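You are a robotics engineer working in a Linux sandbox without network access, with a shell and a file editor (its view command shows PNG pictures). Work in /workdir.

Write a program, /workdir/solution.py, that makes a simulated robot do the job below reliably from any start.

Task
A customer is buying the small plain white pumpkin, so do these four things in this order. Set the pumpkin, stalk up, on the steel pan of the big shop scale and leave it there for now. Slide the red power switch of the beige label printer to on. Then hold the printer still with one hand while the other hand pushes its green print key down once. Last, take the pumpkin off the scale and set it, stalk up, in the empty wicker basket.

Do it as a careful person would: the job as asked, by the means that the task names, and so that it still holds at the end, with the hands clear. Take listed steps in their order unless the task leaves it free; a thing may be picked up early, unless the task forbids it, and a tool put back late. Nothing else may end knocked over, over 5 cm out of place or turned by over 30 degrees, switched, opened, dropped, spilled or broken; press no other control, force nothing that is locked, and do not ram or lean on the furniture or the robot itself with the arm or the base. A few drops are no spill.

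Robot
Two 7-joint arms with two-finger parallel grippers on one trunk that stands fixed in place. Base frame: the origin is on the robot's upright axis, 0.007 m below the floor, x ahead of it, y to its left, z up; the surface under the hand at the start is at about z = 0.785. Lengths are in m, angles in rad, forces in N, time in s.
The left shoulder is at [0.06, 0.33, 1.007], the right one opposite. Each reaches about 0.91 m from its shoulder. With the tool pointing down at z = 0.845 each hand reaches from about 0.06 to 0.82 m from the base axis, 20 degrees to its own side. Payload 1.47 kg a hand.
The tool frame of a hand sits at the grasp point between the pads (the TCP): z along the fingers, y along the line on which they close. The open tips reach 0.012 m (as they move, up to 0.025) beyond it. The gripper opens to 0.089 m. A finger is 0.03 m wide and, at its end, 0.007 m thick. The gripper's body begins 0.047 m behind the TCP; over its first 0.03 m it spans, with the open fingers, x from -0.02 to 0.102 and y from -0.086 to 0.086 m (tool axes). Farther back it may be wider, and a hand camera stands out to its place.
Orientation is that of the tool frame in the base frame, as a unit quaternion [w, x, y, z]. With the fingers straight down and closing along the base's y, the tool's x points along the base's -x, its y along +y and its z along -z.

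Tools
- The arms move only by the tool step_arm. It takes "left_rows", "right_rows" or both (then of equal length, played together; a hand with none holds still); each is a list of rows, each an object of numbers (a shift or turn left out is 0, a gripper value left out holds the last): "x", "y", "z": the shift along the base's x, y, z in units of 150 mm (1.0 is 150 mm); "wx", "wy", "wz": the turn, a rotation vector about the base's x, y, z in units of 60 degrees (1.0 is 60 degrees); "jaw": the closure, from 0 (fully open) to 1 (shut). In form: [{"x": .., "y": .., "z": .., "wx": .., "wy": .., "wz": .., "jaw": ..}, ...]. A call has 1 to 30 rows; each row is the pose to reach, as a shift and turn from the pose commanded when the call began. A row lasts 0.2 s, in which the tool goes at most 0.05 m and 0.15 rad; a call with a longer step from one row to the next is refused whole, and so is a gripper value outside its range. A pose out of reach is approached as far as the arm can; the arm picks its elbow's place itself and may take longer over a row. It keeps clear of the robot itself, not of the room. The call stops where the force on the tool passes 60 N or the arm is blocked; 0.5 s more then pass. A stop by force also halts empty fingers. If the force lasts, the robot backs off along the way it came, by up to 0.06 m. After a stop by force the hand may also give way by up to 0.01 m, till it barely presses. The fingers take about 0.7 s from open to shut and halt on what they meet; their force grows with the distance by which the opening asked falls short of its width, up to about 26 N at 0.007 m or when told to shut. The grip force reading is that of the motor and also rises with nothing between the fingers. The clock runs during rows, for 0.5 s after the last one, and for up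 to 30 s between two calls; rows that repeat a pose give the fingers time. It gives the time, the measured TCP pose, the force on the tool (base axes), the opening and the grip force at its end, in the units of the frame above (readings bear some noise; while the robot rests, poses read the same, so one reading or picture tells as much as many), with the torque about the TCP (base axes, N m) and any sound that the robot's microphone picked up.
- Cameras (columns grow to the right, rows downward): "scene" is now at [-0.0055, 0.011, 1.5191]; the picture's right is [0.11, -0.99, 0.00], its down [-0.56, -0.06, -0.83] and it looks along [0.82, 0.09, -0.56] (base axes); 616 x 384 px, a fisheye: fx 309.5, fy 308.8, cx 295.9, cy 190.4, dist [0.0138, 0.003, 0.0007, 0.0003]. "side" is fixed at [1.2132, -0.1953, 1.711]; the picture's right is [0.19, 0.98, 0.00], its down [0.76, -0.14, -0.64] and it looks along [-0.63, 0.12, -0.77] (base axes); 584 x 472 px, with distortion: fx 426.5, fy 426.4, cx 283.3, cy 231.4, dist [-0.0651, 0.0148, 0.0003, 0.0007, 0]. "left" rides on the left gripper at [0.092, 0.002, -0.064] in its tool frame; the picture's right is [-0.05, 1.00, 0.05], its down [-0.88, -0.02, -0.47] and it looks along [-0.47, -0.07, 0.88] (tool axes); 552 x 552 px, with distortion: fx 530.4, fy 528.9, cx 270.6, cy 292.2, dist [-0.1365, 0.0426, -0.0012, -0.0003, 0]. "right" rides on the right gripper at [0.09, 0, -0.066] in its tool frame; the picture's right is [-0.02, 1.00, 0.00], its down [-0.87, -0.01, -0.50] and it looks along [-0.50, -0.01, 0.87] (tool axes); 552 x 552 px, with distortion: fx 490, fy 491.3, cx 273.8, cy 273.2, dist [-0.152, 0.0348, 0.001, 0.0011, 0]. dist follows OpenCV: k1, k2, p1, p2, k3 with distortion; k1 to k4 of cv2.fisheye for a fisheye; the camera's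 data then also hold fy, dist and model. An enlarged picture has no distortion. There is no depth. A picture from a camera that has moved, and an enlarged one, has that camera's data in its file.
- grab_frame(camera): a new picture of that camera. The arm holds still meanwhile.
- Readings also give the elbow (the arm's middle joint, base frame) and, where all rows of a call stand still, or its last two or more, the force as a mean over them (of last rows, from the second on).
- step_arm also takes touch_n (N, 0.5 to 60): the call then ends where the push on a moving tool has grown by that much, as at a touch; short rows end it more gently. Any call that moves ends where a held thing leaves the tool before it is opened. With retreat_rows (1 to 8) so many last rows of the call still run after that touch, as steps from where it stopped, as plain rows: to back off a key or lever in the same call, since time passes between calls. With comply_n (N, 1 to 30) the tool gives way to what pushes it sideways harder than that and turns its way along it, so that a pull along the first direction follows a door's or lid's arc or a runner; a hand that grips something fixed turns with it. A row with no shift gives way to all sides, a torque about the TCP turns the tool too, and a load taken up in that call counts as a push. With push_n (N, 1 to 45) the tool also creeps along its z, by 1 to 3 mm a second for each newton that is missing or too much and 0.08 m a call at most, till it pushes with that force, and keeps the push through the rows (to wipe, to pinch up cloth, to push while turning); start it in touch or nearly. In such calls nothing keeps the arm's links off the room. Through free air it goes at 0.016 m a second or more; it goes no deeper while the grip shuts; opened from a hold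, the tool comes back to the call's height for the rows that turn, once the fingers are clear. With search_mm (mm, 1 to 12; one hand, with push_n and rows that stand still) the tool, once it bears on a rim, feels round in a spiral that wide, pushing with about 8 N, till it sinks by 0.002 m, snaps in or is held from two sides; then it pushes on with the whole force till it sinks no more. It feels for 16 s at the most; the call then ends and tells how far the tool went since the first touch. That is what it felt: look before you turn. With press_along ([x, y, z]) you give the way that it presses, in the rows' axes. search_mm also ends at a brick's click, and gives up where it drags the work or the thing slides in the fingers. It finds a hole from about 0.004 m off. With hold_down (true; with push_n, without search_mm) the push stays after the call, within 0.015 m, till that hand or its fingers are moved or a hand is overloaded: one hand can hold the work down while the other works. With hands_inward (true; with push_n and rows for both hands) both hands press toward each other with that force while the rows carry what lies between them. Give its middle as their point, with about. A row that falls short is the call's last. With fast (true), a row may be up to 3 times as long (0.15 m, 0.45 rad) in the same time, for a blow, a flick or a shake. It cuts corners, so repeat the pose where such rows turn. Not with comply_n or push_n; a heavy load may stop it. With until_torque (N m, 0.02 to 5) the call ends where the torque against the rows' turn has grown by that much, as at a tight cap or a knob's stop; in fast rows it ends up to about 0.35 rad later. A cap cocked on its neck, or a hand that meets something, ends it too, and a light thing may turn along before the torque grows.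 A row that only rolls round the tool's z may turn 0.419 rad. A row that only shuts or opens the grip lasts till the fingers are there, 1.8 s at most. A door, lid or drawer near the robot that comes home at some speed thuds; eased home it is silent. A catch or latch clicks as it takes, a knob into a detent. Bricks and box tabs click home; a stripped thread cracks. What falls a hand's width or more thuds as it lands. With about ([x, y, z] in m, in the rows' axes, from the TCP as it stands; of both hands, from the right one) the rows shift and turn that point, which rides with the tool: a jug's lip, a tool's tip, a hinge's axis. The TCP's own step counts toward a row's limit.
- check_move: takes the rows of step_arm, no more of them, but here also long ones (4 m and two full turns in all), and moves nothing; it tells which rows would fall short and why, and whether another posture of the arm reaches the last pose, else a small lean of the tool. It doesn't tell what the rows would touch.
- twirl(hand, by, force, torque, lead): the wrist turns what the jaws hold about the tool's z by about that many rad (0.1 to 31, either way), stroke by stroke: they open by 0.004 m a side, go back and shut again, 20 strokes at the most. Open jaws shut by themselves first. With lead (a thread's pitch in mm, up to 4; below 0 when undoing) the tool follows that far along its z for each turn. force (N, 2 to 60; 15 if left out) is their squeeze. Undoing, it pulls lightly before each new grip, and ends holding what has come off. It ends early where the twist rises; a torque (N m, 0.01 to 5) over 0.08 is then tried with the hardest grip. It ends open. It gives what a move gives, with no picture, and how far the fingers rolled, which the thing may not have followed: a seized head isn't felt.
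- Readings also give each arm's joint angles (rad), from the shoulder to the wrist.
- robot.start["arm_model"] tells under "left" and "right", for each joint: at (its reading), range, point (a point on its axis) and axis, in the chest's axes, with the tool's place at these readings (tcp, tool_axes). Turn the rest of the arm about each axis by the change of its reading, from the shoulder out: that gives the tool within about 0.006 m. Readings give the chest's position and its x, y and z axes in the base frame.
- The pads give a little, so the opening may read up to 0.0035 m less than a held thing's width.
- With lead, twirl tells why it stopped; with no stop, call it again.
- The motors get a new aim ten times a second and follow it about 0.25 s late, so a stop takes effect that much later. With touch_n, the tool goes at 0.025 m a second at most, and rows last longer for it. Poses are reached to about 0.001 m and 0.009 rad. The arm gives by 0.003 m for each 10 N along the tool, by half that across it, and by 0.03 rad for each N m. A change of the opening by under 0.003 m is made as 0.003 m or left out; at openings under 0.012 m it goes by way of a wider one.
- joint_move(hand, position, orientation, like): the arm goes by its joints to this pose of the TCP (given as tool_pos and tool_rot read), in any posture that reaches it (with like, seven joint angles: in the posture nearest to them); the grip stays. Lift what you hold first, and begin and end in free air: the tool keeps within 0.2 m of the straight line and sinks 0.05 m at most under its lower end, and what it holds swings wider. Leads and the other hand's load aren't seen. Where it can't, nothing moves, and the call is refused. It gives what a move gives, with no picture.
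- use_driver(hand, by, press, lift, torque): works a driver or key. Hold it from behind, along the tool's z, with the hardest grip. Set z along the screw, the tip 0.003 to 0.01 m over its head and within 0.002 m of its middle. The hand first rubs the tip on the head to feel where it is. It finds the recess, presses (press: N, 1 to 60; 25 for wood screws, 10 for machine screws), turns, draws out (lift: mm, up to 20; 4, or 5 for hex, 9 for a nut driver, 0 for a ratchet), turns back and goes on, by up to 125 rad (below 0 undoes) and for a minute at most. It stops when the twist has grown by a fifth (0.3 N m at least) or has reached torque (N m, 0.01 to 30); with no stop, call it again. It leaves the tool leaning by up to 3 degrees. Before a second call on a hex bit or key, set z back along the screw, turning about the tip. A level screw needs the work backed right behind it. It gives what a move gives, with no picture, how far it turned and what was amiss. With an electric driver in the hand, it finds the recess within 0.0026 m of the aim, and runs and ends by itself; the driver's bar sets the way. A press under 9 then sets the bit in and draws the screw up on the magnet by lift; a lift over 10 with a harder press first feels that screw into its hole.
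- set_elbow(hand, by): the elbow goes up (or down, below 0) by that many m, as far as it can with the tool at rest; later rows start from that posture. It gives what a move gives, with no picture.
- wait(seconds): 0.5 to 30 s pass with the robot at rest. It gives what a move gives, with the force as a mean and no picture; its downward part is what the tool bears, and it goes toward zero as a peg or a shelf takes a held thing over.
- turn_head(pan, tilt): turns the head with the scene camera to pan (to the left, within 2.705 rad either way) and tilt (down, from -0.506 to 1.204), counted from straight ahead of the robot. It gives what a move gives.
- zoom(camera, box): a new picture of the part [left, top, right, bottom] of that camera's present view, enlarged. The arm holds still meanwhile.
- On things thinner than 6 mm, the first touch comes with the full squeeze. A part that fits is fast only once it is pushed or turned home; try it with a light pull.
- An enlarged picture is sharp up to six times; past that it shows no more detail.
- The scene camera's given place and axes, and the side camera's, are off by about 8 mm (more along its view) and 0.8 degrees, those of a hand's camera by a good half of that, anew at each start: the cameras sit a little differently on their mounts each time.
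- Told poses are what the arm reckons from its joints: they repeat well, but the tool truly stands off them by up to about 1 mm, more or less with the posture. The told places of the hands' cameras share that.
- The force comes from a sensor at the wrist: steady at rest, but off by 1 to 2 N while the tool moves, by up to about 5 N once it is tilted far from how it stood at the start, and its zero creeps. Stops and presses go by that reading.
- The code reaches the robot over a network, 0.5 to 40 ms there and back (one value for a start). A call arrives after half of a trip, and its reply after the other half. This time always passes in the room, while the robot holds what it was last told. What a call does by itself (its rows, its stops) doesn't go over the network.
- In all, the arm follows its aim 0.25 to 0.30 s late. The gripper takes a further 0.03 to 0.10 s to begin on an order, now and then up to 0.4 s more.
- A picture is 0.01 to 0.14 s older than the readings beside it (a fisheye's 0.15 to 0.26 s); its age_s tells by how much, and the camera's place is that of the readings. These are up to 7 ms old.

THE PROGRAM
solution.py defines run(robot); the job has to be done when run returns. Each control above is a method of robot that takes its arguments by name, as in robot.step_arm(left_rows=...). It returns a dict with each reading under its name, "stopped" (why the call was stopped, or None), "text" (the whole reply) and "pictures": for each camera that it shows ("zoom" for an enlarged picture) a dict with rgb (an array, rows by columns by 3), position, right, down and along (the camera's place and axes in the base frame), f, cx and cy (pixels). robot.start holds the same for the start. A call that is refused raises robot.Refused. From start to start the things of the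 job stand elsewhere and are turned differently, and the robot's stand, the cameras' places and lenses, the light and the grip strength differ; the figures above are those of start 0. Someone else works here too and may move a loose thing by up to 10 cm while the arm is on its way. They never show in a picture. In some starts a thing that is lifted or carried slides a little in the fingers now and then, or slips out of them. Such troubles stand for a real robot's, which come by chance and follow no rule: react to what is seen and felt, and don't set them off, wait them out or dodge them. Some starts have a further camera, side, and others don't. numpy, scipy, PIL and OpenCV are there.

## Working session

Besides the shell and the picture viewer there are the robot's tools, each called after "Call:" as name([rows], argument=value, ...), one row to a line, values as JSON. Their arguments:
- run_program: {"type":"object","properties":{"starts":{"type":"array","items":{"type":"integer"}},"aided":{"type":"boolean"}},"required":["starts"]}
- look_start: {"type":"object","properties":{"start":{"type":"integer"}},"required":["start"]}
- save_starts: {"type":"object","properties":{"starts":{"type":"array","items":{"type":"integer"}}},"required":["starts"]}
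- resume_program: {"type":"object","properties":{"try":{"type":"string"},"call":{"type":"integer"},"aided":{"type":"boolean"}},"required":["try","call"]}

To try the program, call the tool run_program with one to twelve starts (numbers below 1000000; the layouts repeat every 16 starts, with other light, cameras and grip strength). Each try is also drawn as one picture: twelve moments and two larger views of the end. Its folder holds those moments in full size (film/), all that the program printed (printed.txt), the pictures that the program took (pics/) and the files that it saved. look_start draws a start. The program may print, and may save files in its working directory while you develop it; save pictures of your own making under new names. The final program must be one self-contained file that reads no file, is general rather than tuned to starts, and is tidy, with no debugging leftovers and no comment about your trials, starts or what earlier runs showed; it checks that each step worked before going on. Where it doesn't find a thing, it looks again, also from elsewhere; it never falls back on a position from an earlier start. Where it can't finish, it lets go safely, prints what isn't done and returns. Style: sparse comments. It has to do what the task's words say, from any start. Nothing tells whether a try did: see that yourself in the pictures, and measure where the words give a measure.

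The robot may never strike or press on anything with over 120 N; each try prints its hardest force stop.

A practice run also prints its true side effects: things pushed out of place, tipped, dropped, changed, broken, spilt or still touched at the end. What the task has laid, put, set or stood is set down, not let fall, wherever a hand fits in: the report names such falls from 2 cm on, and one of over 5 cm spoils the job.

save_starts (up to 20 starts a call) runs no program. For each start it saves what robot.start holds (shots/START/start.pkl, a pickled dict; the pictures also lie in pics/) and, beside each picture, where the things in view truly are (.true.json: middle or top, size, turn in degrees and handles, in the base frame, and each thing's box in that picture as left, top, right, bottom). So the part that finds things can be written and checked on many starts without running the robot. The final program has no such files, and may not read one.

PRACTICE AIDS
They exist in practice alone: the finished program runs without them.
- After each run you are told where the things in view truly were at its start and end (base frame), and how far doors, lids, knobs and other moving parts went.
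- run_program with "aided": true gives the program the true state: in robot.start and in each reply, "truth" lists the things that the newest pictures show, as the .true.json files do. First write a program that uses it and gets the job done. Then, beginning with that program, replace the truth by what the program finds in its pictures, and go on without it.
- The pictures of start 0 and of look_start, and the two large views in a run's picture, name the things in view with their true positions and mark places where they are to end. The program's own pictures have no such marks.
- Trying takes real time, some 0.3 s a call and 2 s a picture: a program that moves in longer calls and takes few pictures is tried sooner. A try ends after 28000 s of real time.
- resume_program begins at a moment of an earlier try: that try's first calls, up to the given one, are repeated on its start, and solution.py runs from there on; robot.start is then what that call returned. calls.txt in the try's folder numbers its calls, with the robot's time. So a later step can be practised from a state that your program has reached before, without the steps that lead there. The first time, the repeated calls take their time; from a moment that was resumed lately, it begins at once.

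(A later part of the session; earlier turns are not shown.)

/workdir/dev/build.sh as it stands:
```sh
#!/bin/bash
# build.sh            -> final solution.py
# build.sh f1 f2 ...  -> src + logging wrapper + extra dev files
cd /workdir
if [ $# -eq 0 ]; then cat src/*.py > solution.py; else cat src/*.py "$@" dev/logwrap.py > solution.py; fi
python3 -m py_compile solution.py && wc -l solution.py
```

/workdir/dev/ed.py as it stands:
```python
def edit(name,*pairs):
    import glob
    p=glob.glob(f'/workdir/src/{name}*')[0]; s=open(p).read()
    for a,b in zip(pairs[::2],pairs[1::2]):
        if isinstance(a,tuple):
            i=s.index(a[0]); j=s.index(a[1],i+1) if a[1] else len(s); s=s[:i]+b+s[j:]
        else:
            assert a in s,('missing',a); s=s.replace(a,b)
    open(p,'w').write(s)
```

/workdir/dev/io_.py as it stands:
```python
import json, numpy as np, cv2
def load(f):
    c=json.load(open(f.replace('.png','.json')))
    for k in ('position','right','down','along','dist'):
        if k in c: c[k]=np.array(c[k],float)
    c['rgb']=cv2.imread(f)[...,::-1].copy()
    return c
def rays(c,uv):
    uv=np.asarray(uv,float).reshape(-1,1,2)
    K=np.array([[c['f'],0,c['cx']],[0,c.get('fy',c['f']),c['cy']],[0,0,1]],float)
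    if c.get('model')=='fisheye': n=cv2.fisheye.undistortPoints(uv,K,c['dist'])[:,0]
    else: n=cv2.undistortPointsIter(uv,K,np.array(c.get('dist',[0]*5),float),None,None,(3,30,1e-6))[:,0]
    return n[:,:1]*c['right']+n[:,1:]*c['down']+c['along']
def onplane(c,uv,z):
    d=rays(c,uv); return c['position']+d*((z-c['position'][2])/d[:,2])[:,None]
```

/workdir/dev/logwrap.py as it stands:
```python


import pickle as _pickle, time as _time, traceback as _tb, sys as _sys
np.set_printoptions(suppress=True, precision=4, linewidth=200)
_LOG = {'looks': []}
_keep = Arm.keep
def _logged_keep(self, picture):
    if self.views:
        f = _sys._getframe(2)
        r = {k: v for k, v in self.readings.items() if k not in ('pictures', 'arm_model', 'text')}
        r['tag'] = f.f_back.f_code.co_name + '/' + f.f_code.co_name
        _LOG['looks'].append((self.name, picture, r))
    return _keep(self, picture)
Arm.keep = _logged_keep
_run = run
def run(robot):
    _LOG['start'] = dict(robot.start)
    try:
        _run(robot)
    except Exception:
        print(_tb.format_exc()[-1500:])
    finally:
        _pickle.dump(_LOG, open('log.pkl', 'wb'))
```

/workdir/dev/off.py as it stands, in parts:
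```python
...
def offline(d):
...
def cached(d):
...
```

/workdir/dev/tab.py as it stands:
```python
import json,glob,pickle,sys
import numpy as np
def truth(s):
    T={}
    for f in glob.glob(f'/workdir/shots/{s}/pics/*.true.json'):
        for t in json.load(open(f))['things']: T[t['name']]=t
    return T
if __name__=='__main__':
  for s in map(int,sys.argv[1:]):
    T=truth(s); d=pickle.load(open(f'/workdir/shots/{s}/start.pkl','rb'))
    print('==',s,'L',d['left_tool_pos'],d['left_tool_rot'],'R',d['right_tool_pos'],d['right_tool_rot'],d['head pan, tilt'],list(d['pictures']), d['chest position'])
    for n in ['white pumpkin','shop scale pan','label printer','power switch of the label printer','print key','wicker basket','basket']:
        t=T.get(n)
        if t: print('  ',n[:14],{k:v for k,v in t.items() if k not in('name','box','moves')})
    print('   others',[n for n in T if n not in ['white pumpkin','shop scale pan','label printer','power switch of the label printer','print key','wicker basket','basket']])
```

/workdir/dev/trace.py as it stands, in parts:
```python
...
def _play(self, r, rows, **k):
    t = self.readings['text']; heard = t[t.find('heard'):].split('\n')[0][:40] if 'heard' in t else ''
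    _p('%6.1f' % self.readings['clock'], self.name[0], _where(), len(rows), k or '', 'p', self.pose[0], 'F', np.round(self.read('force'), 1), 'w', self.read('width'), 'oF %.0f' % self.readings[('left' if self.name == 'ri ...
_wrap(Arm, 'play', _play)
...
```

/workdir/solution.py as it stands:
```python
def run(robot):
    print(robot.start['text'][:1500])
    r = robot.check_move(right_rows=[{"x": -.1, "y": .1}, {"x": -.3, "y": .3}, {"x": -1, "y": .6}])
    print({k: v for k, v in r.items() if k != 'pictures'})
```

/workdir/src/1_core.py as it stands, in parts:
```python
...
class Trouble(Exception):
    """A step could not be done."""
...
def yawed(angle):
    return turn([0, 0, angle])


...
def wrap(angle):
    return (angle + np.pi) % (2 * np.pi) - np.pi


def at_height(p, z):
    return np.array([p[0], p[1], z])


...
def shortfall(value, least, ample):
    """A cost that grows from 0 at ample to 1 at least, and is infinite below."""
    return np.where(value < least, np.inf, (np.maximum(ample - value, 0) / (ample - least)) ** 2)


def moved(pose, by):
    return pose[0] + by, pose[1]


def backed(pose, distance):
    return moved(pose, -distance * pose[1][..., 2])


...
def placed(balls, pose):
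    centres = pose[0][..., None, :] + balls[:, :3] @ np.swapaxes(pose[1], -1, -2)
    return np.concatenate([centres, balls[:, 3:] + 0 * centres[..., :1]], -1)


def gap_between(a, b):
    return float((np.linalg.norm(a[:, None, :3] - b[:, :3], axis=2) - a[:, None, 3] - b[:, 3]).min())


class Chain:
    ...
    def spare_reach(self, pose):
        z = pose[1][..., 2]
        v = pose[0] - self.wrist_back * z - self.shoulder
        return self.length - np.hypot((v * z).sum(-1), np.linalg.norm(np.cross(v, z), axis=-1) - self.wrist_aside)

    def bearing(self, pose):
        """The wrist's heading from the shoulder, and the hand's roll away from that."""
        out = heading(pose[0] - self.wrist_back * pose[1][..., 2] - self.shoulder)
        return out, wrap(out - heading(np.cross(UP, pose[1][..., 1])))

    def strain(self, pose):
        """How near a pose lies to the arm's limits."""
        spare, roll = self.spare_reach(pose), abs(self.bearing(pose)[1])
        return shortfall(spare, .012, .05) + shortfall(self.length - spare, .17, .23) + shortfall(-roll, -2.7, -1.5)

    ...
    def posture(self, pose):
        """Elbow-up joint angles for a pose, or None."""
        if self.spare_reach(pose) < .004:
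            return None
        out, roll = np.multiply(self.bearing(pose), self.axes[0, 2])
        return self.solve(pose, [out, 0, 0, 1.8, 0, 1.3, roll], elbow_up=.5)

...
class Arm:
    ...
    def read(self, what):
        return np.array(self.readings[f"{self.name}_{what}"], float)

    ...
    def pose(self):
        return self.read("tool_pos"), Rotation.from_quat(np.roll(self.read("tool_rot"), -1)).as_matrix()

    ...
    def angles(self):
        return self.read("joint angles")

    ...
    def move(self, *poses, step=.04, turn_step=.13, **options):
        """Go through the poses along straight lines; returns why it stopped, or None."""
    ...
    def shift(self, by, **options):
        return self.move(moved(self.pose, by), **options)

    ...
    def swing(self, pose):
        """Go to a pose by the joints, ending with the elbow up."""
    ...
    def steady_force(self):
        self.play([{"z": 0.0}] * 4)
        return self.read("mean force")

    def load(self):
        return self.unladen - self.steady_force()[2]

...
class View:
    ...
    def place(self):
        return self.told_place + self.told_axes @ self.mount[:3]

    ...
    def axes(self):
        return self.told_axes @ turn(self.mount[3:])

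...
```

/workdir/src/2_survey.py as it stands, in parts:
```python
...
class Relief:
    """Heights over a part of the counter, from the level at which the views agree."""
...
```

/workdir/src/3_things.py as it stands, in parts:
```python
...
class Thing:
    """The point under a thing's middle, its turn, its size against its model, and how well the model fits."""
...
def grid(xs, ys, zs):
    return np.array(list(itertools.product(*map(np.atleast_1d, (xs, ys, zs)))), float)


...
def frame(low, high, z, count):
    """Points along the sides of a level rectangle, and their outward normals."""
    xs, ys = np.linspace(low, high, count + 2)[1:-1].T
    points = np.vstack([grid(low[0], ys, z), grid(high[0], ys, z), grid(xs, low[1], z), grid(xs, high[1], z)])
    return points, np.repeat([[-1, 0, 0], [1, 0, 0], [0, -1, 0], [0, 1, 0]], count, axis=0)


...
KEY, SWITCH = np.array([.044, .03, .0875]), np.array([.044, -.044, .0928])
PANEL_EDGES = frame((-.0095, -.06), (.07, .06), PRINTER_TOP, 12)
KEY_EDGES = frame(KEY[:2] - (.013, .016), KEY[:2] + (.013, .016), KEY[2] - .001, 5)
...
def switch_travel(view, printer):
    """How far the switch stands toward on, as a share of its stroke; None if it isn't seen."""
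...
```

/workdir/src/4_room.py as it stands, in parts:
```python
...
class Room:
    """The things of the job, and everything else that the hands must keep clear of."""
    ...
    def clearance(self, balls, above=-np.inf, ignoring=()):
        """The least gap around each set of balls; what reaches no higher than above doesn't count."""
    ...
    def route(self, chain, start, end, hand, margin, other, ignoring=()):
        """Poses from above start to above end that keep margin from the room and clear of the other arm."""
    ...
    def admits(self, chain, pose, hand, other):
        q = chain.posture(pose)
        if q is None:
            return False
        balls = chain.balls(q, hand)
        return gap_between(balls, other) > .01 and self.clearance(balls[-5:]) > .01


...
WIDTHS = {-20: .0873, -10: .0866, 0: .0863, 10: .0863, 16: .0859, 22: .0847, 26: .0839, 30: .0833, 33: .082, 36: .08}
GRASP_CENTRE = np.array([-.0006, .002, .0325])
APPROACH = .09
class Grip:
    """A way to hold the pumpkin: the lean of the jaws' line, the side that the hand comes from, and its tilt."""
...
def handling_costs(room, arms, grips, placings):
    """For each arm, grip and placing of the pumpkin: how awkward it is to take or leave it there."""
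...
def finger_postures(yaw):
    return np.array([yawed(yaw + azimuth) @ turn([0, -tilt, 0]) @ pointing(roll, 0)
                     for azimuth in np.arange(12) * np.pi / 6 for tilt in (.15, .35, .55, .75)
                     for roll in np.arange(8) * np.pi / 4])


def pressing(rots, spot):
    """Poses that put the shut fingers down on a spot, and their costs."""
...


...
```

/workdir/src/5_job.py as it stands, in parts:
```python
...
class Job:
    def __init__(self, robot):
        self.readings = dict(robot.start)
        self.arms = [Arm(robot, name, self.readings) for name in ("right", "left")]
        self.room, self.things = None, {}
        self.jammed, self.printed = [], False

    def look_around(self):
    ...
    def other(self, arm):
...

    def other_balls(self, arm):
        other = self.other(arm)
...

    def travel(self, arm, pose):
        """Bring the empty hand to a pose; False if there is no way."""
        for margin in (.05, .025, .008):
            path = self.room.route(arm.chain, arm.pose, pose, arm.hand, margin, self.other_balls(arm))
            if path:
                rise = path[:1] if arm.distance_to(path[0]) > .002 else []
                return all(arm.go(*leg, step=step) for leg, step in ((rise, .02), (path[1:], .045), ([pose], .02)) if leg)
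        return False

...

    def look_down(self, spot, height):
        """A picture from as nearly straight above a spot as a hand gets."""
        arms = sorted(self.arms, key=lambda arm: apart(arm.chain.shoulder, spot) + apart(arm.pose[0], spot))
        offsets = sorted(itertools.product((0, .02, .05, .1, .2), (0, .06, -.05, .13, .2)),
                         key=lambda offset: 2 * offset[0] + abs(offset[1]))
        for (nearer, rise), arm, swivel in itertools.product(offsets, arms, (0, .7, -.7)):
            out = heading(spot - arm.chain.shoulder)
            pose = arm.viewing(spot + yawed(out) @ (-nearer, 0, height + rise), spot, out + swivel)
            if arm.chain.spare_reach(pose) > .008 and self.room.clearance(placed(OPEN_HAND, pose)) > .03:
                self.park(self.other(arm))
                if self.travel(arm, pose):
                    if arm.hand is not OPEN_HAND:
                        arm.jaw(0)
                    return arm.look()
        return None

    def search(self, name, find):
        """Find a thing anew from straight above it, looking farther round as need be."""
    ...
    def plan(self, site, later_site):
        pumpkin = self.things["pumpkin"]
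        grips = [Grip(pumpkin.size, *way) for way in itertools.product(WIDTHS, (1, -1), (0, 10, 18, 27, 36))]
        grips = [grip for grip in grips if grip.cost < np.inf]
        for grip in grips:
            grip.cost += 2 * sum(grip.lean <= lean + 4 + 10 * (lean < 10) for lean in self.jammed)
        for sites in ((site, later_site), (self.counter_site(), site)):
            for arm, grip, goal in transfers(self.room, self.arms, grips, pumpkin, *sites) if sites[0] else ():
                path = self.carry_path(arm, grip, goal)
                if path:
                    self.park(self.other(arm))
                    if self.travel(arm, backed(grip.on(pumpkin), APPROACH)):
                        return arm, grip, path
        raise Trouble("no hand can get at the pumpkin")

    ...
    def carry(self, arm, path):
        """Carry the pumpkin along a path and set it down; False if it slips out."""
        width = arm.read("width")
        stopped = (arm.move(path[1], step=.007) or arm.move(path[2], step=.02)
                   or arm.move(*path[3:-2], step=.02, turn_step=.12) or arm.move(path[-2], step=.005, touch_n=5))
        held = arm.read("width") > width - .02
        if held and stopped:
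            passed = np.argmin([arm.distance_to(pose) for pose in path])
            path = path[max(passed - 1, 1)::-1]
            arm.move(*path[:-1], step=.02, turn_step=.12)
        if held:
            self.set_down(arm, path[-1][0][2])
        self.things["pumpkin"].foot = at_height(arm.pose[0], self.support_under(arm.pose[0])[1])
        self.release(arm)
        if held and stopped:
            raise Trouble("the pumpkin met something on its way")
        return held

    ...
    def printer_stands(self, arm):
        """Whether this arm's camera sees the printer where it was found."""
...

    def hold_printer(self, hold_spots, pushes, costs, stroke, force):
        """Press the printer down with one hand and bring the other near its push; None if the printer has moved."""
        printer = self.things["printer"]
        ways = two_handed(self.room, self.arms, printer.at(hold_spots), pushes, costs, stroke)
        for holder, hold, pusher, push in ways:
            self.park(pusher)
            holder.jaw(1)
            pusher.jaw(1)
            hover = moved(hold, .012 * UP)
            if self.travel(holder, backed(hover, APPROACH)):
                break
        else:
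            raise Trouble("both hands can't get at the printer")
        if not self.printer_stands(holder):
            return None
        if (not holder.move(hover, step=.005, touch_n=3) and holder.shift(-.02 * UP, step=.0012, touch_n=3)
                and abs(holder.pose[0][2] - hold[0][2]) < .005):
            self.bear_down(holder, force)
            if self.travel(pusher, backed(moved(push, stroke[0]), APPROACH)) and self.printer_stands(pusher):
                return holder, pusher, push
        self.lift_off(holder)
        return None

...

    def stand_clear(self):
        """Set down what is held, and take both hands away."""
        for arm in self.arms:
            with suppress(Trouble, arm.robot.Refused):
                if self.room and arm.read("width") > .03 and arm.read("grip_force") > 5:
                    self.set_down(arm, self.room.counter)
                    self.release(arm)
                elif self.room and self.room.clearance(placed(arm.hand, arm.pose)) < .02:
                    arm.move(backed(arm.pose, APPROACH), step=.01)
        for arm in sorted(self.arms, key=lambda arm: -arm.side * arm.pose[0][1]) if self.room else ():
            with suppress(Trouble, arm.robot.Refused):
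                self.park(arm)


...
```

```bash
cd /workdir/dev && cat > mk.py <<'E'
from off import *
import off
def mkjob(d):
    "Job after its survey, from a run's log (or from the old survey runs)"
    f=d+'/room.pkl'
    J=Job.__new__(Job); J.jammed=[]; J.printed=False
    if '/008_' in d or '/009_' in d:
        arms,T,z,R=cached(d)
    else:
        arms,T=offline(d); L=pickle.load(open(d+'/log.pkl','rb')); z=L['counter']
        for a,m in zip(arms,L['mounts']): a.mount[:]=m
        R=None if os.path.exists(f) else Relief([v for a in arms for v in a.views[1:10]],z,(.1,-.84),(1.06,.84))
    J.arms=arms; J.readings=arms[0].readings
    if not os.path.exists(f):
        off.survey=lambda arms:R
        J.look_around(); D=dict(J.room.__dict__); D['things']={k:dict(t.__dict__) for k,t in J.things.items()}; D['free']=np.float16(D['free'])
        pickle.dump(D,open(f,'wb'))
    D=pickle.load(open(f,'rb')); D['things']={k:Thing(**t) for k,t in D['things'].items()}; D['free']=np.float64(D['free'])
    J.room=Room.__new__(Room); J.room.__dict__.update(D); J.things=J.room.things
    return J,T
def desc(arm,pose):
    z=pose[1][:,2]; return '%s tilt%2d roll%4.1f sp%.3f'%(arm.name[0],np.degrees(np.arccos(-z[2])),arm.chain.bearing(pose)[1],arm.chain.spare_reach(pose))
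E
cat > t19.py <<'E'
from mk import *
J,T=mkjob('/workdir/runs/017_start38'); p=J.things['pumpkin']
print(J.arms[0].chain.length)
for lean in (16,22,26,30,36):
  for side in (1,-1):
    for tilt in (0,10,18,27,36):
        g=Grip(p.size,lean,side,tilt); pose=g.on(p)
        print(lean,side,tilt,'own %.1f'%g.cost,handling_costs(J.room,J.arms,[g],[p]).ravel(),[desc(a,pose)+' %.3f'%a.chain.spare_reach(backed(pose,APPROACH)) for a in J.arms],'gap %.3f'%J.room.clearance(placed(g.swept,pose),p.foot[2]+.012,['pumpkin']))
E
python3 t19.py
```

```text
0.6488407669618548
16 1 0 own 7.3 [inf inf] ['r tilt15 roll 3.1 sp0.513 0.462', 'l tilt15 roll 2.1 sp-0.026 -0.060'] gap 0.154
16 1 10 own 7.1 [inf inf] ['r tilt18 roll 3.1 sp0.471 0.415', 'l tilt18 roll 2.1 sp-0.048 -0.089'] gap 0.139
16 1 18 own 7.1 [inf inf] ['r tilt23 roll 3.1 sp0.438 0.377', 'l tilt23 roll 2.2 sp-0.065 -0.112'] gap 0.124
16 1 27 own 7.2 [inf inf] ['r tilt31 roll-3.1 sp0.399 0.334', 'l tilt31 roll 2.2 sp-0.086 -0.138'] gap 0.097
16 1 36 own 7.4 [inf inf] ['r tilt38 roll-3.1 sp0.361 0.292', 'l tilt38 roll 2.3 sp-0.105 -0.162'] gap 0.065
16 -1 0 own 7.3 [inf inf] ['r tilt15 roll-0.0 sp0.513 0.462', 'l tilt15 roll-1.0 sp-0.026 -0.060'] gap 0.070
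16 -1 10 own 7.1 [inf inf] ['r tilt18 roll-0.0 sp0.555 0.510', 'l tilt18 roll-1.1 sp-0.003 -0.031'] gap 0.088
16 -1 18 own 7.1 [inf inf] ['r tilt23 roll-0.0 sp0.588 0.547', 'l tilt23 roll-1.1 sp0.014 -0.007'] gap 0.101
16 -1 27 own 7.2 [   inf 0.6031] ['r tilt31 roll 0.0 sp0.617 0.582', 'l tilt31 roll-1.2 sp0.034 0.020'] gap 0.121
16 -1 36 own 7.4 [   inf 0.0141] ['r tilt38 roll 0.1 sp0.604 0.589', 'l tilt38 roll-1.2 sp0.053 0.045'] gap 0.141
22 1 0 own 2.6 [inf inf] ['r tilt21 roll 3.0 sp0.509 0.457', 'l tilt21 roll 2.0 sp-0.050 -0.092'] gap 0.152
22 1 10 own 2.5 [inf inf] ['r tilt24 roll 3.0 sp0.467 0.410', 'l tilt24 roll 2.1 sp-0.071 -0.119'] gap 0.137
22 1 18 own 2.4 [inf inf] ['r tilt28 roll 3.0 sp0.433 0.372', 'l tilt28 roll 2.1 sp-0.087 -0.139'] gap 0.122
22 1 27 own 2.5 [inf inf] ['r tilt34 roll 3.0 sp0.394 0.328', 'l tilt34 roll 2.2 sp-0.105 -0.162'] gap 0.097
22 1 36 own 2.7 [inf inf] ['r tilt41 roll 3.1 sp0.357 0.287', 'l tilt41 roll 2.2 sp-0.121 -0.182'] gap 0.066
22 -1 0 own 2.6 [inf inf] ['r tilt21 roll-0.2 sp0.509 0.457', 'l tilt21 roll-1.1 sp-0.050 -0.092'] gap 0.068
22 -1 10 own 2.5 [inf inf] ['r tilt24 roll-0.2 sp0.550 0.504', 'l tilt24 roll-1.1 sp-0.030 -0.065'] gap 0.085
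22 -1 18 own 2.4 [inf inf] ['r tilt28 roll-0.3 sp0.583 0.540', 'l tilt28 roll-1.2 sp-0.013 -0.043'] gap 0.100
22 -1 27 own 2.5 [inf inf] ['r tilt34 roll-0.3 sp0.616 0.575', 'l tilt34 roll-1.2 sp0.007 -0.017'] gap 0.119
22 -1 36 own 2.7 [inf inf] ['r tilt41 roll-0.3 sp0.614 0.588', 'l tilt41 roll-1.3 sp0.025 0.008'] gap 0.140
26 1 0 own 1.5 [inf inf] ['r tilt25 roll 2.9 sp0.503 0.450', 'l tilt25 roll 2.0 sp-0.068 -0.115'] gap 0.150
26 1 10 own 1.3 [inf inf] ['r tilt27 roll 2.9 sp0.461 0.402', 'l tilt27 roll 2.1 sp-0.088 -0.140'] gap 0.136
26 1 18 own 1.3 [inf inf] ['r tilt31 roll 2.9 sp0.428 0.365', 'l tilt31 roll 2.1 sp-0.103 -0.159'] gap 0.121
26 1 27 own 1.4 [inf inf] ['r tilt36 roll 3.0 sp0.389 0.322', 'l tilt36 roll 2.1 sp-0.119 -0.179'] gap 0.096
26 1 36 own 1.6 [inf inf] ['r tilt43 roll 3.0 sp0.353 0.281', 'l tilt43 roll 2.2 sp-0.133 -0.196'] gap 0.066
26 -1 0 own 1.5 [inf inf] ['r tilt25 roll-0.3 sp0.503 0.450', 'l tilt25 roll-1.1 sp-0.068 -0.115'] gap 0.067
26 -1 10 own 1.3 [inf inf] ['r tilt27 roll-0.3 sp0.543 0.495', 'l tilt27 roll-1.2 sp-0.049 -0.090'] gap 0.085
26 -1 18 own 1.3 [inf inf] ['r tilt31 roll-0.4 sp0.575 0.530', 'l tilt31 roll-1.2 sp-0.032 -0.068'] gap 0.099
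26 -1 27 own 1.4 [inf inf] ['r tilt36 roll-0.5 sp0.610 0.565', 'l tilt36 roll-1.3 sp-0.013 -0.043'] gap 0.118
26 -1 36 own 1.6 [inf inf] ['r tilt43 roll-0.6 sp0.623 0.585', 'l tilt43 roll-1.3 sp0.006 -0.017'] gap 0.138
30 1 0 own 2.6 [inf inf] ['r tilt29 roll 2.8 sp0.494 0.439', 'l tilt29 roll 2.0 sp-0.087 -0.138'] gap 0.149
30 1 10 own 2.7 [inf inf] ['r tilt31 roll 2.8 sp0.453 0.393', 'l tilt31 roll 2.0 sp-0.106 -0.162'] gap 0.135
30 1 18 own 2.9 [inf inf] ['r tilt34 roll 2.9 sp0.421 0.356', 'l tilt34 roll 2.1 sp-0.119 -0.179'] gap 0.120
30 1 27 own 3.3 [inf inf] ['r tilt39 roll 2.9 sp0.383 0.315', 'l tilt39 roll 2.1 sp-0.133 -0.196'] gap 0.095
30 1 36 own 3.7 [inf inf] ['r tilt45 roll 3.0 sp0.347 0.275', 'l tilt45 roll 2.1 sp-0.145 -0.210'] gap 0.066
30 -1 0 own 2.6 [inf inf] ['r tilt29 roll-0.4 sp0.494 0.439', 'l tilt29 roll-1.2 sp-0.087 -0.138'] gap 0.066
30 -1 10 own 2.7 [inf inf] ['r tilt31 roll-0.5 sp0.533 0.483', 'l tilt31 roll-1.2 sp-0.068 -0.115'] gap 0.084
30 -1 18 own 2.9 [inf inf] ['r tilt34 roll-0.5 sp0.565 0.517', 'l tilt34 roll-1.2 sp-0.052 -0.094'] gap 0.098
30 -1 27 own 3.3 [inf inf] ['r tilt39 roll-0.6 sp0.600 0.552', 'l tilt39 roll-1.3 sp-0.033 -0.069'] gap 0.117
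30 -1 36 own 3.7 [inf inf] ['r tilt45 roll-0.8 sp0.625 0.577', 'l tilt45 roll-1.3 sp-0.013 -0.043'] gap 0.137
36 1 0 own 11.3 [inf inf] ['r tilt36 roll 2.7 sp0.483 0.426', 'l tilt36 roll 2.0 sp-0.113 -0.170'] gap 0.150
36 1 10 own 13.6 [inf inf] ['r tilt37 roll 2.7 sp0.444 0.382', 'l tilt37 roll 2.0 sp-0.131 -0.193'] gap 0.136
36 1 18 own 15.6 [inf inf] ['r tilt39 roll 2.8 sp0.412 0.346', 'l tilt39 roll 2.0 sp-0.144 -0.209'] gap 0.121
36 1 27 own 17.9 [inf inf] ['r tilt43 roll 2.8 sp0.376 0.306', 'l tilt43 roll 2.1 sp-0.157 -0.225'] gap 0.095
36 1 36 own 20.4 [inf inf] ['r tilt49 roll 2.9 sp0.341 0.268', 'l tilt49 roll 2.1 sp-0.167 -0.236'] gap 0.066
36 -1 0 own 11.3 [inf inf] ['r tilt36 roll-0.5 sp0.483 0.426', 'l tilt36 roll-1.2 sp-0.113 -0.170'] gap 0.067
36 -1 10 own 13.6 [inf inf] ['r tilt37 roll-0.6 sp0.521 0.468', 'l tilt37 roll-1.2 sp-0.094 -0.147'] gap 0.084
36 -1 18 own 15.6 [inf inf] ['r tilt39 roll-0.6 sp0.551 0.501', 'l tilt39 roll-1.3 sp-0.078 -0.125'] gap 0.098
36 -1 27 own 17.9 [inf inf] ['r tilt43 roll-0.8 sp0.586 0.536', 'l tilt43 roll-1.3 sp-0.057 -0.099'] gap 0.118
36 -1 36 own 20.4 [inf inf] ['r tilt49 roll-0.9 sp0.615 0.562', 'l tilt49 roll-1.3 sp-0.036 -0.072'] gap 0.138
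```

View /workdir/runs/017_start38/film.png

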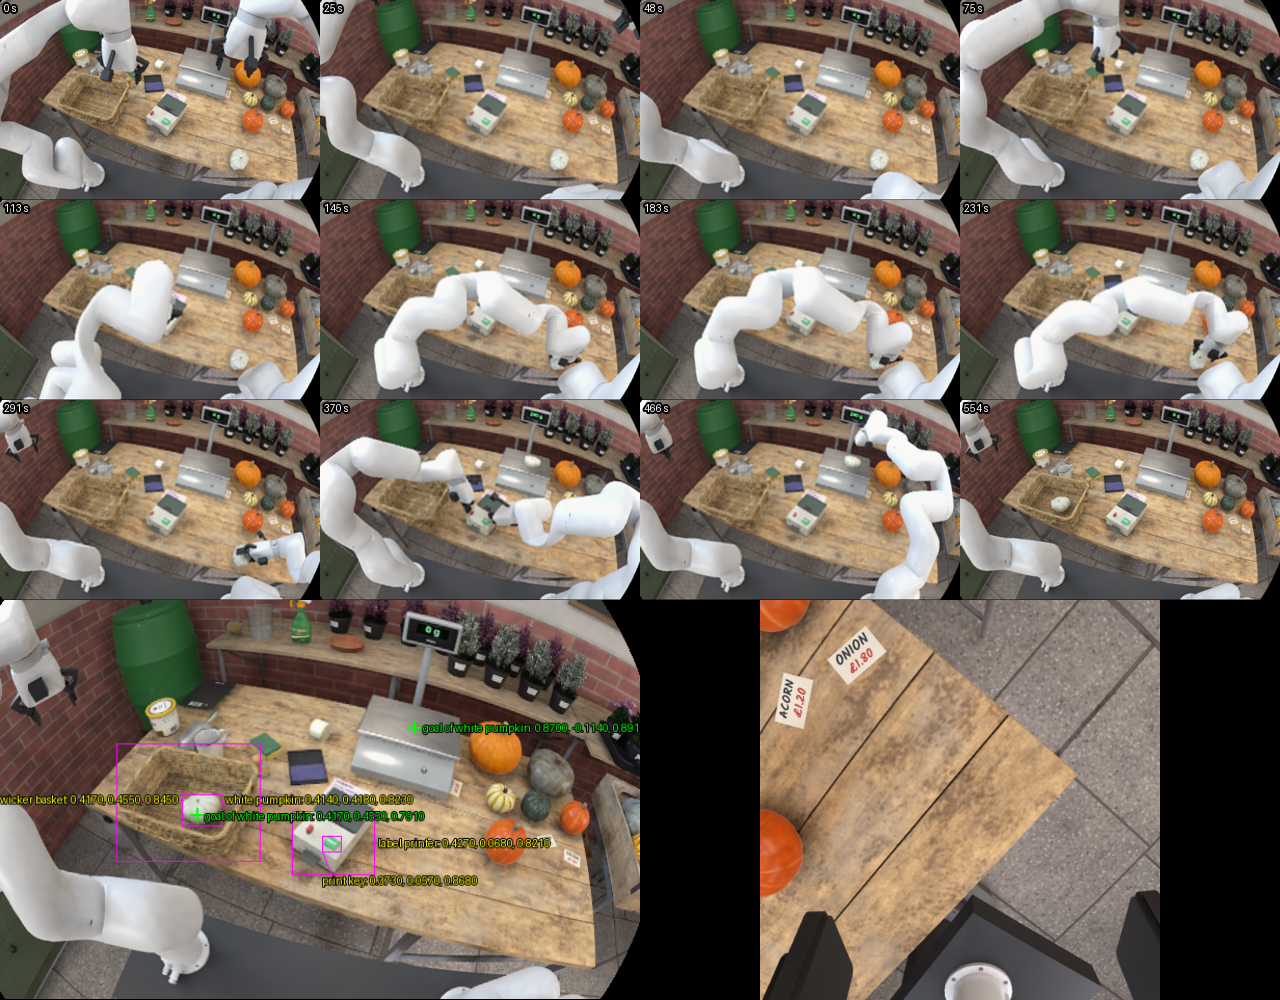

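```bash
cd /workdir/dev && python3 - <<'E'
from ed import edit
edit('1',
'''    @property
    def hand(self):''','''    @property
    def wound(self):
        """Whether the shoulder has wound itself away from the elbow-up posture."""
        return abs(self.angles[2]) > 1.3

    @property
    def hand(self):''',
'''    def distance_to(self, pose):''','''    def reaches(self, path):
        rows = self.rows(path[::-(len(path) // 30 + 1)][::-1])
        return "fall short" not in self.robot.check_move(**{f"{self.name}_rows": rows})["text"]

    def distance_to(self, pose):''')
edit('4',
'22: .0847, 26: .0839, 30: .0833','22: .0854, 26: .084, 30: .0833',
'''        centre = size * GRASP_CENTRE + side * np.interp(tilt, (0, 16, 36), (0, .005, .003)) * axes[:, 1]
''','''        centre = size * GRASP_CENTRE + side * np.interp(tilt, (-16, 16, 36), (-.005, .005, .003)) * axes[:, 1]
''',
'(1 + tilt / 36) + .3 * ((tilt - 16) / 20) ** 2)','(1 + abs(tilt) / 36) + .3 * ((tilt - 16) / 20) ** 2)',
('def sliding(',None),'''def pushing(rots, spot, way):
    """Poses from which the shut fingers, reaching down to a spot, push it a level way; and their costs."""
    lead, sole = fingertip(rots, way), (SHUT_TIP @ rots[:, 2].T).min(0)
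    fits = (lead[:, 2] - sole < .007) & (rots[..., 2] @ way > -.01)
    askew = 2 * (rots[..., 0] @ way) * (rots[..., 1] @ way)
    costs = np.where(fits, 2 * askew ** 2 + 1 - rots[:, 2, 2] ** 2, np.inf)
    return (spot - np.column_stack([lead[:, :2], sole]), rots), costs, way


def two_handed(room, arms, holds, push, stroke):
    """Pairs of contacts that hold the printer and work it; those with an earlier one of holds come first."""
    def usable(arm, poses, costs, way, reach):
        balls = np.concatenate([placed(SHUT_HAND, moved(poses, shift * way)) for shift in (-STANDOFF, reach)], 1)
        costs = (costs + arm.chain.strain(poses) + arm.chain.strain(backed(poses, APPROACH))
                 + shortfall(room.clearance(balls, ignoring=["printer"]), .005, .04)
                 + shortfall(room.clearance(placed(SHUT_HAND[:-3], poses)), .004, .012)
                 + shortfall(-(poses[1] @ arm.lens_axis)[:, 2], .6, .8))
        if not reach:
            costs += 2 * shortfall(room.clearance(placed(SHUT_FINGERS, poses), above=panel + .002), .005, .01)
        return [(costs[i], Contact(arm, (poses[0][i], poses[1][i]), way), balls[i])
                for i in np.argsort(costs)[:120] if costs[i] < 9]

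    pairs, panel = [], room.things["printer"].at(PRINTER_TOP * UP)[2]
    for (holder, pusher), (rank, hold) in itertools.product((arms, arms[::-1]), enumerate(holds)):
        for (a, first, held), (b, second, swept) in itertools.product(usable(holder, *hold, 0),
                                                                      usable(pusher, *push, stroke + .004)):
            spread = holder.side * (backed(first.pose, .27)[0] - backed(second.pose, .27)[0])[1]
            if spread > .08:
                cost = a + b + shortfall(spread, .08, .25) + 3 * shortfall(gap_between(held, swept), .012, .035)
                pairs.append((cost + 10 * first.way @ second.way, first, second))
    for cost, first, second in sorted(pairs, key=lambda pair: pair[0])[:400]:
        q = first.arm.chain.posture(first.pose)
        if cost < np.inf and q is not None and room.admits(second.arm.chain, second.pose, SHUT_HAND,
                                                           first.arm.chain.balls(q, SHUT_HAND)):
            yield first, second


''',
'''rots[:, 2, 1] ** 2 + 1 - rots[:, 2, 2] ** 2
''','''rots[:, 2, 1] ** 2 + 1 - rots[:, 2, 2] ** 2, -UP
''',
'''def fingertip(rot''','''STANDOFF = .008


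@dataclass
class Contact:
    """An arm, the pose at which its shut fingers touch, and the way that they push."""
    arm: Arm
    pose: tuple
    way: np.ndarray

    @property
    def poised(self):
        return moved(self.pose, -STANDOFF * self.way)

    @property
    def advance(self):
        return (self.arm.pose[0] - self.pose[0]) @ self.way


def fingertip(rot''',
'''    """Pairs of contacts that hold the printer and work it; those with an earlier one of holds come first."""''',
'''    """Pairs of contacts that hold the printer and work it, the best first; best of all, they oppose each other."""''',
'(holder, pusher), (rank, hold) in itertools.product((arms, arms[::-1]), enumerate(holds))','(holder, pusher), hold in itertools.product((arms, arms[::-1]), holds)')
E
cat > t20.py <<'E'
from mk import *
for d in SURVEYS:
    J,T=mkjob(d); pr=J.things['printer']; way=yawed(pr.yaw)[:,1]; o=d[-2:]+' yaw%4d'%np.degrees(wrap(pr.yaw)); t=time.time(); rots=finger_postures(pr.yaw)
    holds=[pushing(rots,pr.at((SWITCH[0],.06,PRINTER_TOP-.014)),-way)]+[pressing(rots,s) for s in pr.at(grid(.011,(.015,.04),PRINTER_TOP))]
    w=next(two_handed(J.room,J.arms,holds,pushing(rots,pr.at((SWITCH[0],SWITCH[1]-.0055,PRINTER_TOP+.005)),way),.016),None)
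    if w:
        a,b=w; o+=' way %s hold %s y.way %.1f clear %.3f | push %s y.way %.1f gap%d'%(np.round(a.way,1),desc(a.arm,a.pose),a.pose[1][:,1]@way,J.room.clearance(placed(SHUT_HAND,a.poised),ignoring=['printer']),desc(b.arm,b.pose),b.pose[1][:,1]@way,1e3*gap_between(placed(SHUT_HAND,a.pose),placed(SHUT_HAND,moved(b.pose,.02*way))))
    print(o,'%.1fs'%(time.time()-t))
E
python3 t20.py
```

```text
16 yaw   3 way [ 0.1 -1.  -0. ] hold l tilt 8 roll-0.8 sp0.233 y.way -1.0 clear 0.061 | push r tilt 8 roll 0.3 sp0.305 y.way -1.0 gap38 0.7s
17 yaw  28 way [ 0.5 -0.9 -0. ] hold l tilt 8 roll-0.9 sp0.399 y.way -1.0 clear 0.017 | push r tilt20 roll 0.2 sp0.194 y.way -0.9 gap46 0.6s
t2 yaw 176 way [ 0.1  1.  -0. ] hold r tilt20 roll 2.0 sp0.432 y.way -0.0 clear 0.058 | push l tilt20 roll-1.0 sp0.344 y.way 0.9 gap54 0.4s
19 yaw-178 way [-0.  1. -0.] hold r tilt20 roll-0.1 sp0.413 y.way 0.9 clear 0.005 | push l tilt 8 roll-1.1 sp0.267 y.way 1.0 gap38 0.4s
20 yaw-177 way [-0.1  1.  -0. ] hold r tilt20 roll 0.6 sp0.361 y.way 0.9 clear 0.056 | push l tilt 8 roll-0.6 sp0.398 y.way 1.0 gap47 0.6s
21 yaw  72 way [ 1.  -0.3 -0. ] hold l tilt20 roll 1.1 sp0.360 y.way 1.0 clear 0.057 | push r tilt20 roll 0.8 sp0.331 y.way 0.0 gap31 0.5s
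t6 yaw 158 way [ 0.4  0.9 -0. ] hold r tilt 8 roll 1.2 sp0.288 y.way 1.0 clear 0.061 | push l tilt 8 roll-0.0 sp0.310 y.way 1.0 gap38 0.7s
23 yaw 156 way [ 0.4  0.9 -0. ] hold r tilt 8 roll 1.1 sp0.408 y.way 1.0 clear 0.033 | push l tilt20 roll-0.4 sp0.322 y.way 0.9 gap42 0.6s
24 yaw   1 way [ 0. -1. -0.] hold l tilt 8 roll-0.6 sp0.309 y.way -1.0 clear 0.007 | push r tilt20 roll 0.6 sp0.346 y.way -0.9 gap37 0.5s
25 yaw -58 way [-0.9 -0.5 -0. ] hold l tilt20 roll-1.0 sp0.408 y.way -0.0 clear 0.064 | push r tilt20 roll-1.2 sp0.299 y.way 1.0 gap44 0.6s
26 yaw-165 way [-0.3  1.  -0. ] hold r tilt 8 roll-0.0 sp0.376 y.way 1.0 clear 0.053 | push l tilt20 roll-1.1 sp0.294 y.way 0.9 gap45 0.6s
27 yaw-171 way [-0.1  1.  -0. ] hold r tilt 8 roll 0.5 sp0.321 y.way 1.0 clear 0.058 | push l tilt 8 roll-0.8 sp0.340 y.way 1.0 gap33 0.7s
28 yaw-149 way [-0.5  0.9 -0. ] hold r tilt20 roll-0.1 sp0.350 y.way 0.9 clear 0.057 | push l tilt 8 roll-1.4 sp0.371 y.way 1.0 gap49 0.6s
29 yaw  15 way [ 0.3 -1.  -0. ] hold l tilt20 roll-1.1 sp0.354 y.way -0.9 clear 0.057 | push r tilt 8 roll 0.2 sp0.361 y.way -1.0 gap48 0.6s
14 yaw  33 way [ 0.5 -0.8 -0. ] hold l tilt20 roll 1.5 sp0.357 y.way 0.9 clear 0.063 | push r tilt 8 roll-0.2 sp0.358 y.way -1.0 gap59 0.6s
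31 yaw  99 way [ 1.   0.2 -0. ] hold r tilt20 roll-1.0 sp0.337 y.way -1.0 clear 0.063 | push l tilt20 roll-0.7 sp0.269 y.way 0.0 gap42 0.6s
```

```bash
cd /workdir/dev && python3 - <<'E'
from ed import edit
edit('4',
'''    @property
    def advance(self):
        return (self.arm.pose[0] - self.pose[0]) @ self.way
''','''    @property
    def offset(self):
        return self.arm.pose[0] - self.pose[0]
''')
edit('5',
('    def travel(self','    def look_down('),'''    def follow_route(self, arm, pose):
        for margin in (.05, .025, .008):
            path = self.room.route(arm.chain, arm.pose, pose, arm.hand, margin, self.other_balls(arm))
            if path:
                rise = path[:1] if arm.distance_to(path[0]) > .002 else []
                legs = (rise, .02), (path[1:], .045), ([pose], .02)
                return all(arm.go(*leg, step=step) for leg, step in legs if leg)
        return False

    def travel(self, arm, pose):
        """Bring the empty hand to a pose, unwinding the arm if need be; False if there is no way."""
        there = not arm.wound and self.follow_route(arm, pose)
        if arm.wound:
            self.park(arm)
            there = self.follow_route(arm, pose)
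        return there

    def park(self, arm):
        rest = arm.rest(self.room.counter)
        if arm.distance_to(rest) > .02 and not self.follow_route(arm, rest):
            arm.move((at_height(arm.pose[0], rest[0][2]), arm.pose[1]))
        if arm.distance_to(rest) > .02 or abs(arm.angles[2]) > .5:
            arm.swing(rest)

''',
'(0, 10, 18, 27, 36))]','TILTS)]',
'''                    if self.travel(arm, backed(grip.on(pumpkin), APPROACH)):
''','''                    if self.travel(arm, backed(grip.on(pumpkin), APPROACH)) and arm.reaches(path):
''',
'''                   or arm.move(*path[3:-2], step=.02, turn_step=.12) or arm.move(path[-2], step=.005, touch_n=5))
''','''                   or arm.move(*path[3:-2], step=.02, turn_step=.12) or arm.distance_to(path[-3]) > .02
                   or arm.move(path[-2], step=.005, touch_n=5))
''',
'the pumpkin met something on its way','the way with the pumpkin is barred',
('    def hold_printer(','    def stand_clear('),'''    def poise(self, contact):
        return self.printer_stands(contact.arm) and not contact.arm.move(contact.poised, step=.005, touch_n=3)

    def take_hold(self, hold, force):
        """Stand the fingers against the printer's side, or press them on its top with this force."""
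        arm = hold.arm
        if not hold.way[2]:
            arm.move(hold.pose, step=.002, touch_n=3)
        elif arm.shift(-.016 * UP, step=.0012, touch_n=3) and abs(hold.offset[2]) < .005:
            wanted = arm.steady_force() + force * UP
            for _ in range(12):
                excess = arm.read("force") - wanted
                if np.linalg.norm(excess) < 2.5 or arm.shift(.00025 * np.clip(excess, -15, 15)):
                    break
        else:
            return False
        hold.pose = arm.pose
        return True

    def inch(self, hold, work, by):
        """Move the pushing hand along its line while the holding hand keeps its place."""
        stopped = work.arm.shift((by + work.offset @ work.way) * work.way - work.offset)
        if np.linalg.norm(hold.offset) > .0006:
            hold.arm.shift(-hold.offset)
        return stopped

    def push_home(self, hold, work, stroke, running):
        """Push a control till, near the end of its stroke, it resists more than while it ran."""
        arm, home = work.arm, False
        idle, clicks = arm.steady_force(), arm.clicks
        arm.move(work.pose, step=.002)
        for _ in range(45):
            stopped = self.inch(hold, work, .002)
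            push, gone = (idle - arm.read("force")) @ work.way, (work.offset - hold.offset) @ work.way
            if gone < .75 * stroke and arm.clicks == clicks:
                running = max(running, push)
            home = push > running + 5
            if home or stopped or push > 50 or gone > stroke + .005:
                break
        for _ in range(20):
            self.inch(hold, work, -.003)
            if work.offset @ work.way < gone - .002:
                break
        return home or arm.clicks > clicks

    def lift_off(self, contact):
        for _ in range(5):
            if contact.offset @ contact.way > -.004:
                contact.arm.shift(-STANDOFF * contact.way, step=.004)
        contact.arm.move(backed(contact.arm.pose, APPROACH), step=.02)

    def work_printer(self, holds, push, stroke, hold_force, least_force):
        """Hold the printer with one hand and push a control home with the other; False if that didn't work."""
        for hold, work in two_handed(self.room, self.arms, holds, push, stroke):
            self.park(work.arm)
            hold.arm.jaw(1)
            work.arm.jaw(1)
            if self.travel(hold.arm, backed(hold.poised, APPROACH)):
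                break
        else:
            raise Trouble("both hands can't get at the printer")
        done = (self.poise(hold) and self.take_hold(hold, hold_force)
                and self.travel(work.arm, backed(work.poised, APPROACH)) and self.poise(work)
                and self.push_home(hold, work, stroke, least_force))
        for contact in (work, hold):
            if contact.arm.distance_to(contact.poised) < APPROACH - .005:
                self.lift_off(contact)
        return done

    def switch_on(self):
        for force in (0, 0, 12, 24, 36, None):
            printer, view = self.search("printer", self.printer_in)
            if (switch_travel(view, printer) or 0) > .85:
                return
            if force is None:
                raise Trouble("the switch doesn't go to on")
            way, rots = yawed(printer.yaw)[:, 1], finger_postures(printer.yaw)
            holds = [pushing(rots, printer.at(FAR_WALL), -way), pressing(rots, printer.at((.011, .015, PRINTER_TOP)))]
            self.work_printer(holds, pushing(rots, printer.at(SWITCH_SIDE), way),
                              SWITCH_STROKE * printer.size, 30, force)

    def print_label(self):
        for force in (0, 0, 12, 24, 36):
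            printer, _ = self.search("printer", self.printer_in)
            rots = finger_postures(printer.yaw)
            holds = [pressing(rots, spot) for spot in printer.at(grid(.011, (-.015, -.04), PRINTER_TOP))]
            if self.work_printer(holds, pressing(rots, printer.at(KEY)), KEY_STROKE * printer.size, 14, force):
                return
        raise Trouble("the print key doesn't go down")

''')
edit('3','''PANEL_EDGES = frame(''','''SWITCH_SIDE, FAR_WALL = np.array([.044, -.0495, .08]), np.array([.044, .06, .061])
PANEL_EDGES = frame(''')
edit('4','GRASP_CENTRE = np','TILTS = (-18, -10, 0, 10, 18, 27, 36)\nGRASP_CENTRE = np')
E
grep -h "heard" ../runs/017_start*/trace.txt | cut -c1-150
```

```text
 284.9 l push_home<print_label 1  p [0.3983 0.1465 0.8138] F [ 0.6 -0.5  2.8] w 0.0 oF 13 heard: click 
1460.1 l push_home<print_label 1  p [0.2928 0.003  0.826 ] F [ 0.2 -0.2  0.6] w 0.0 oF 13 heard: click 
 446.4 r push_home<print_label 1  p [0.3674 0.0592 0.8966] F [ 1.6 -0.7  3. ] w 0.0 oF 13 heard: click 
 365.6 r push_home<print_label 1  p [ 0.2646 -0.0927  0.892 ] F [ 0.9 -0.7  1.5] w 0.0 oF 13 heard: click 
 298.9 l push_home<print_label 1  p [0.3658 0.0619 0.8324] F [-0.2 -0.3  2.4] w 0.0 oF 13 heard: click 
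 352.4 r push_home<print_label 1  p [ 0.3772 -0.1647  0.801 ] F [ 0.  -0.1  2.1] w 0.0 oF 13 heard: click 
```

```bash
cd /workdir/dev && python3 - <<'E'
from ed import edit
edit('5','''            if gone < .75 * stroke and arm.clicks == clicks:
                running = max(running, push)
''','''            if arm.clicks > clicks:
                running = min(running, push)
            elif gone < .75 * stroke:
                running = max(running, push)
''','for force in (0, 0, 12, 24, 36):','for _ in range(5):','KEY_STROKE * printer.size, 14, force)','KEY_STROKE * printer.size, 14, 15)',
'''        self.room, self.things = None, {}
        self.jammed, self.printed = [], False
''','''        self.room, self.things, self.jammed = None, {}, []
''')
s=open('trace.py').read()
s=s.replace("""'oF %.0f' % self.readings[('left' if self.name == 'right' else 'right') + '_force'][2]""","""'oF', np.round(self.readings[('left' if self.name == 'right' else 'right') + '_force']), 'j3 %.1f' % self.angles[2]""")
open('trace.py','w').write(s)
E
cd ..; dev/build.sh dev/trace.py
```

```text
1371 solution.py
```

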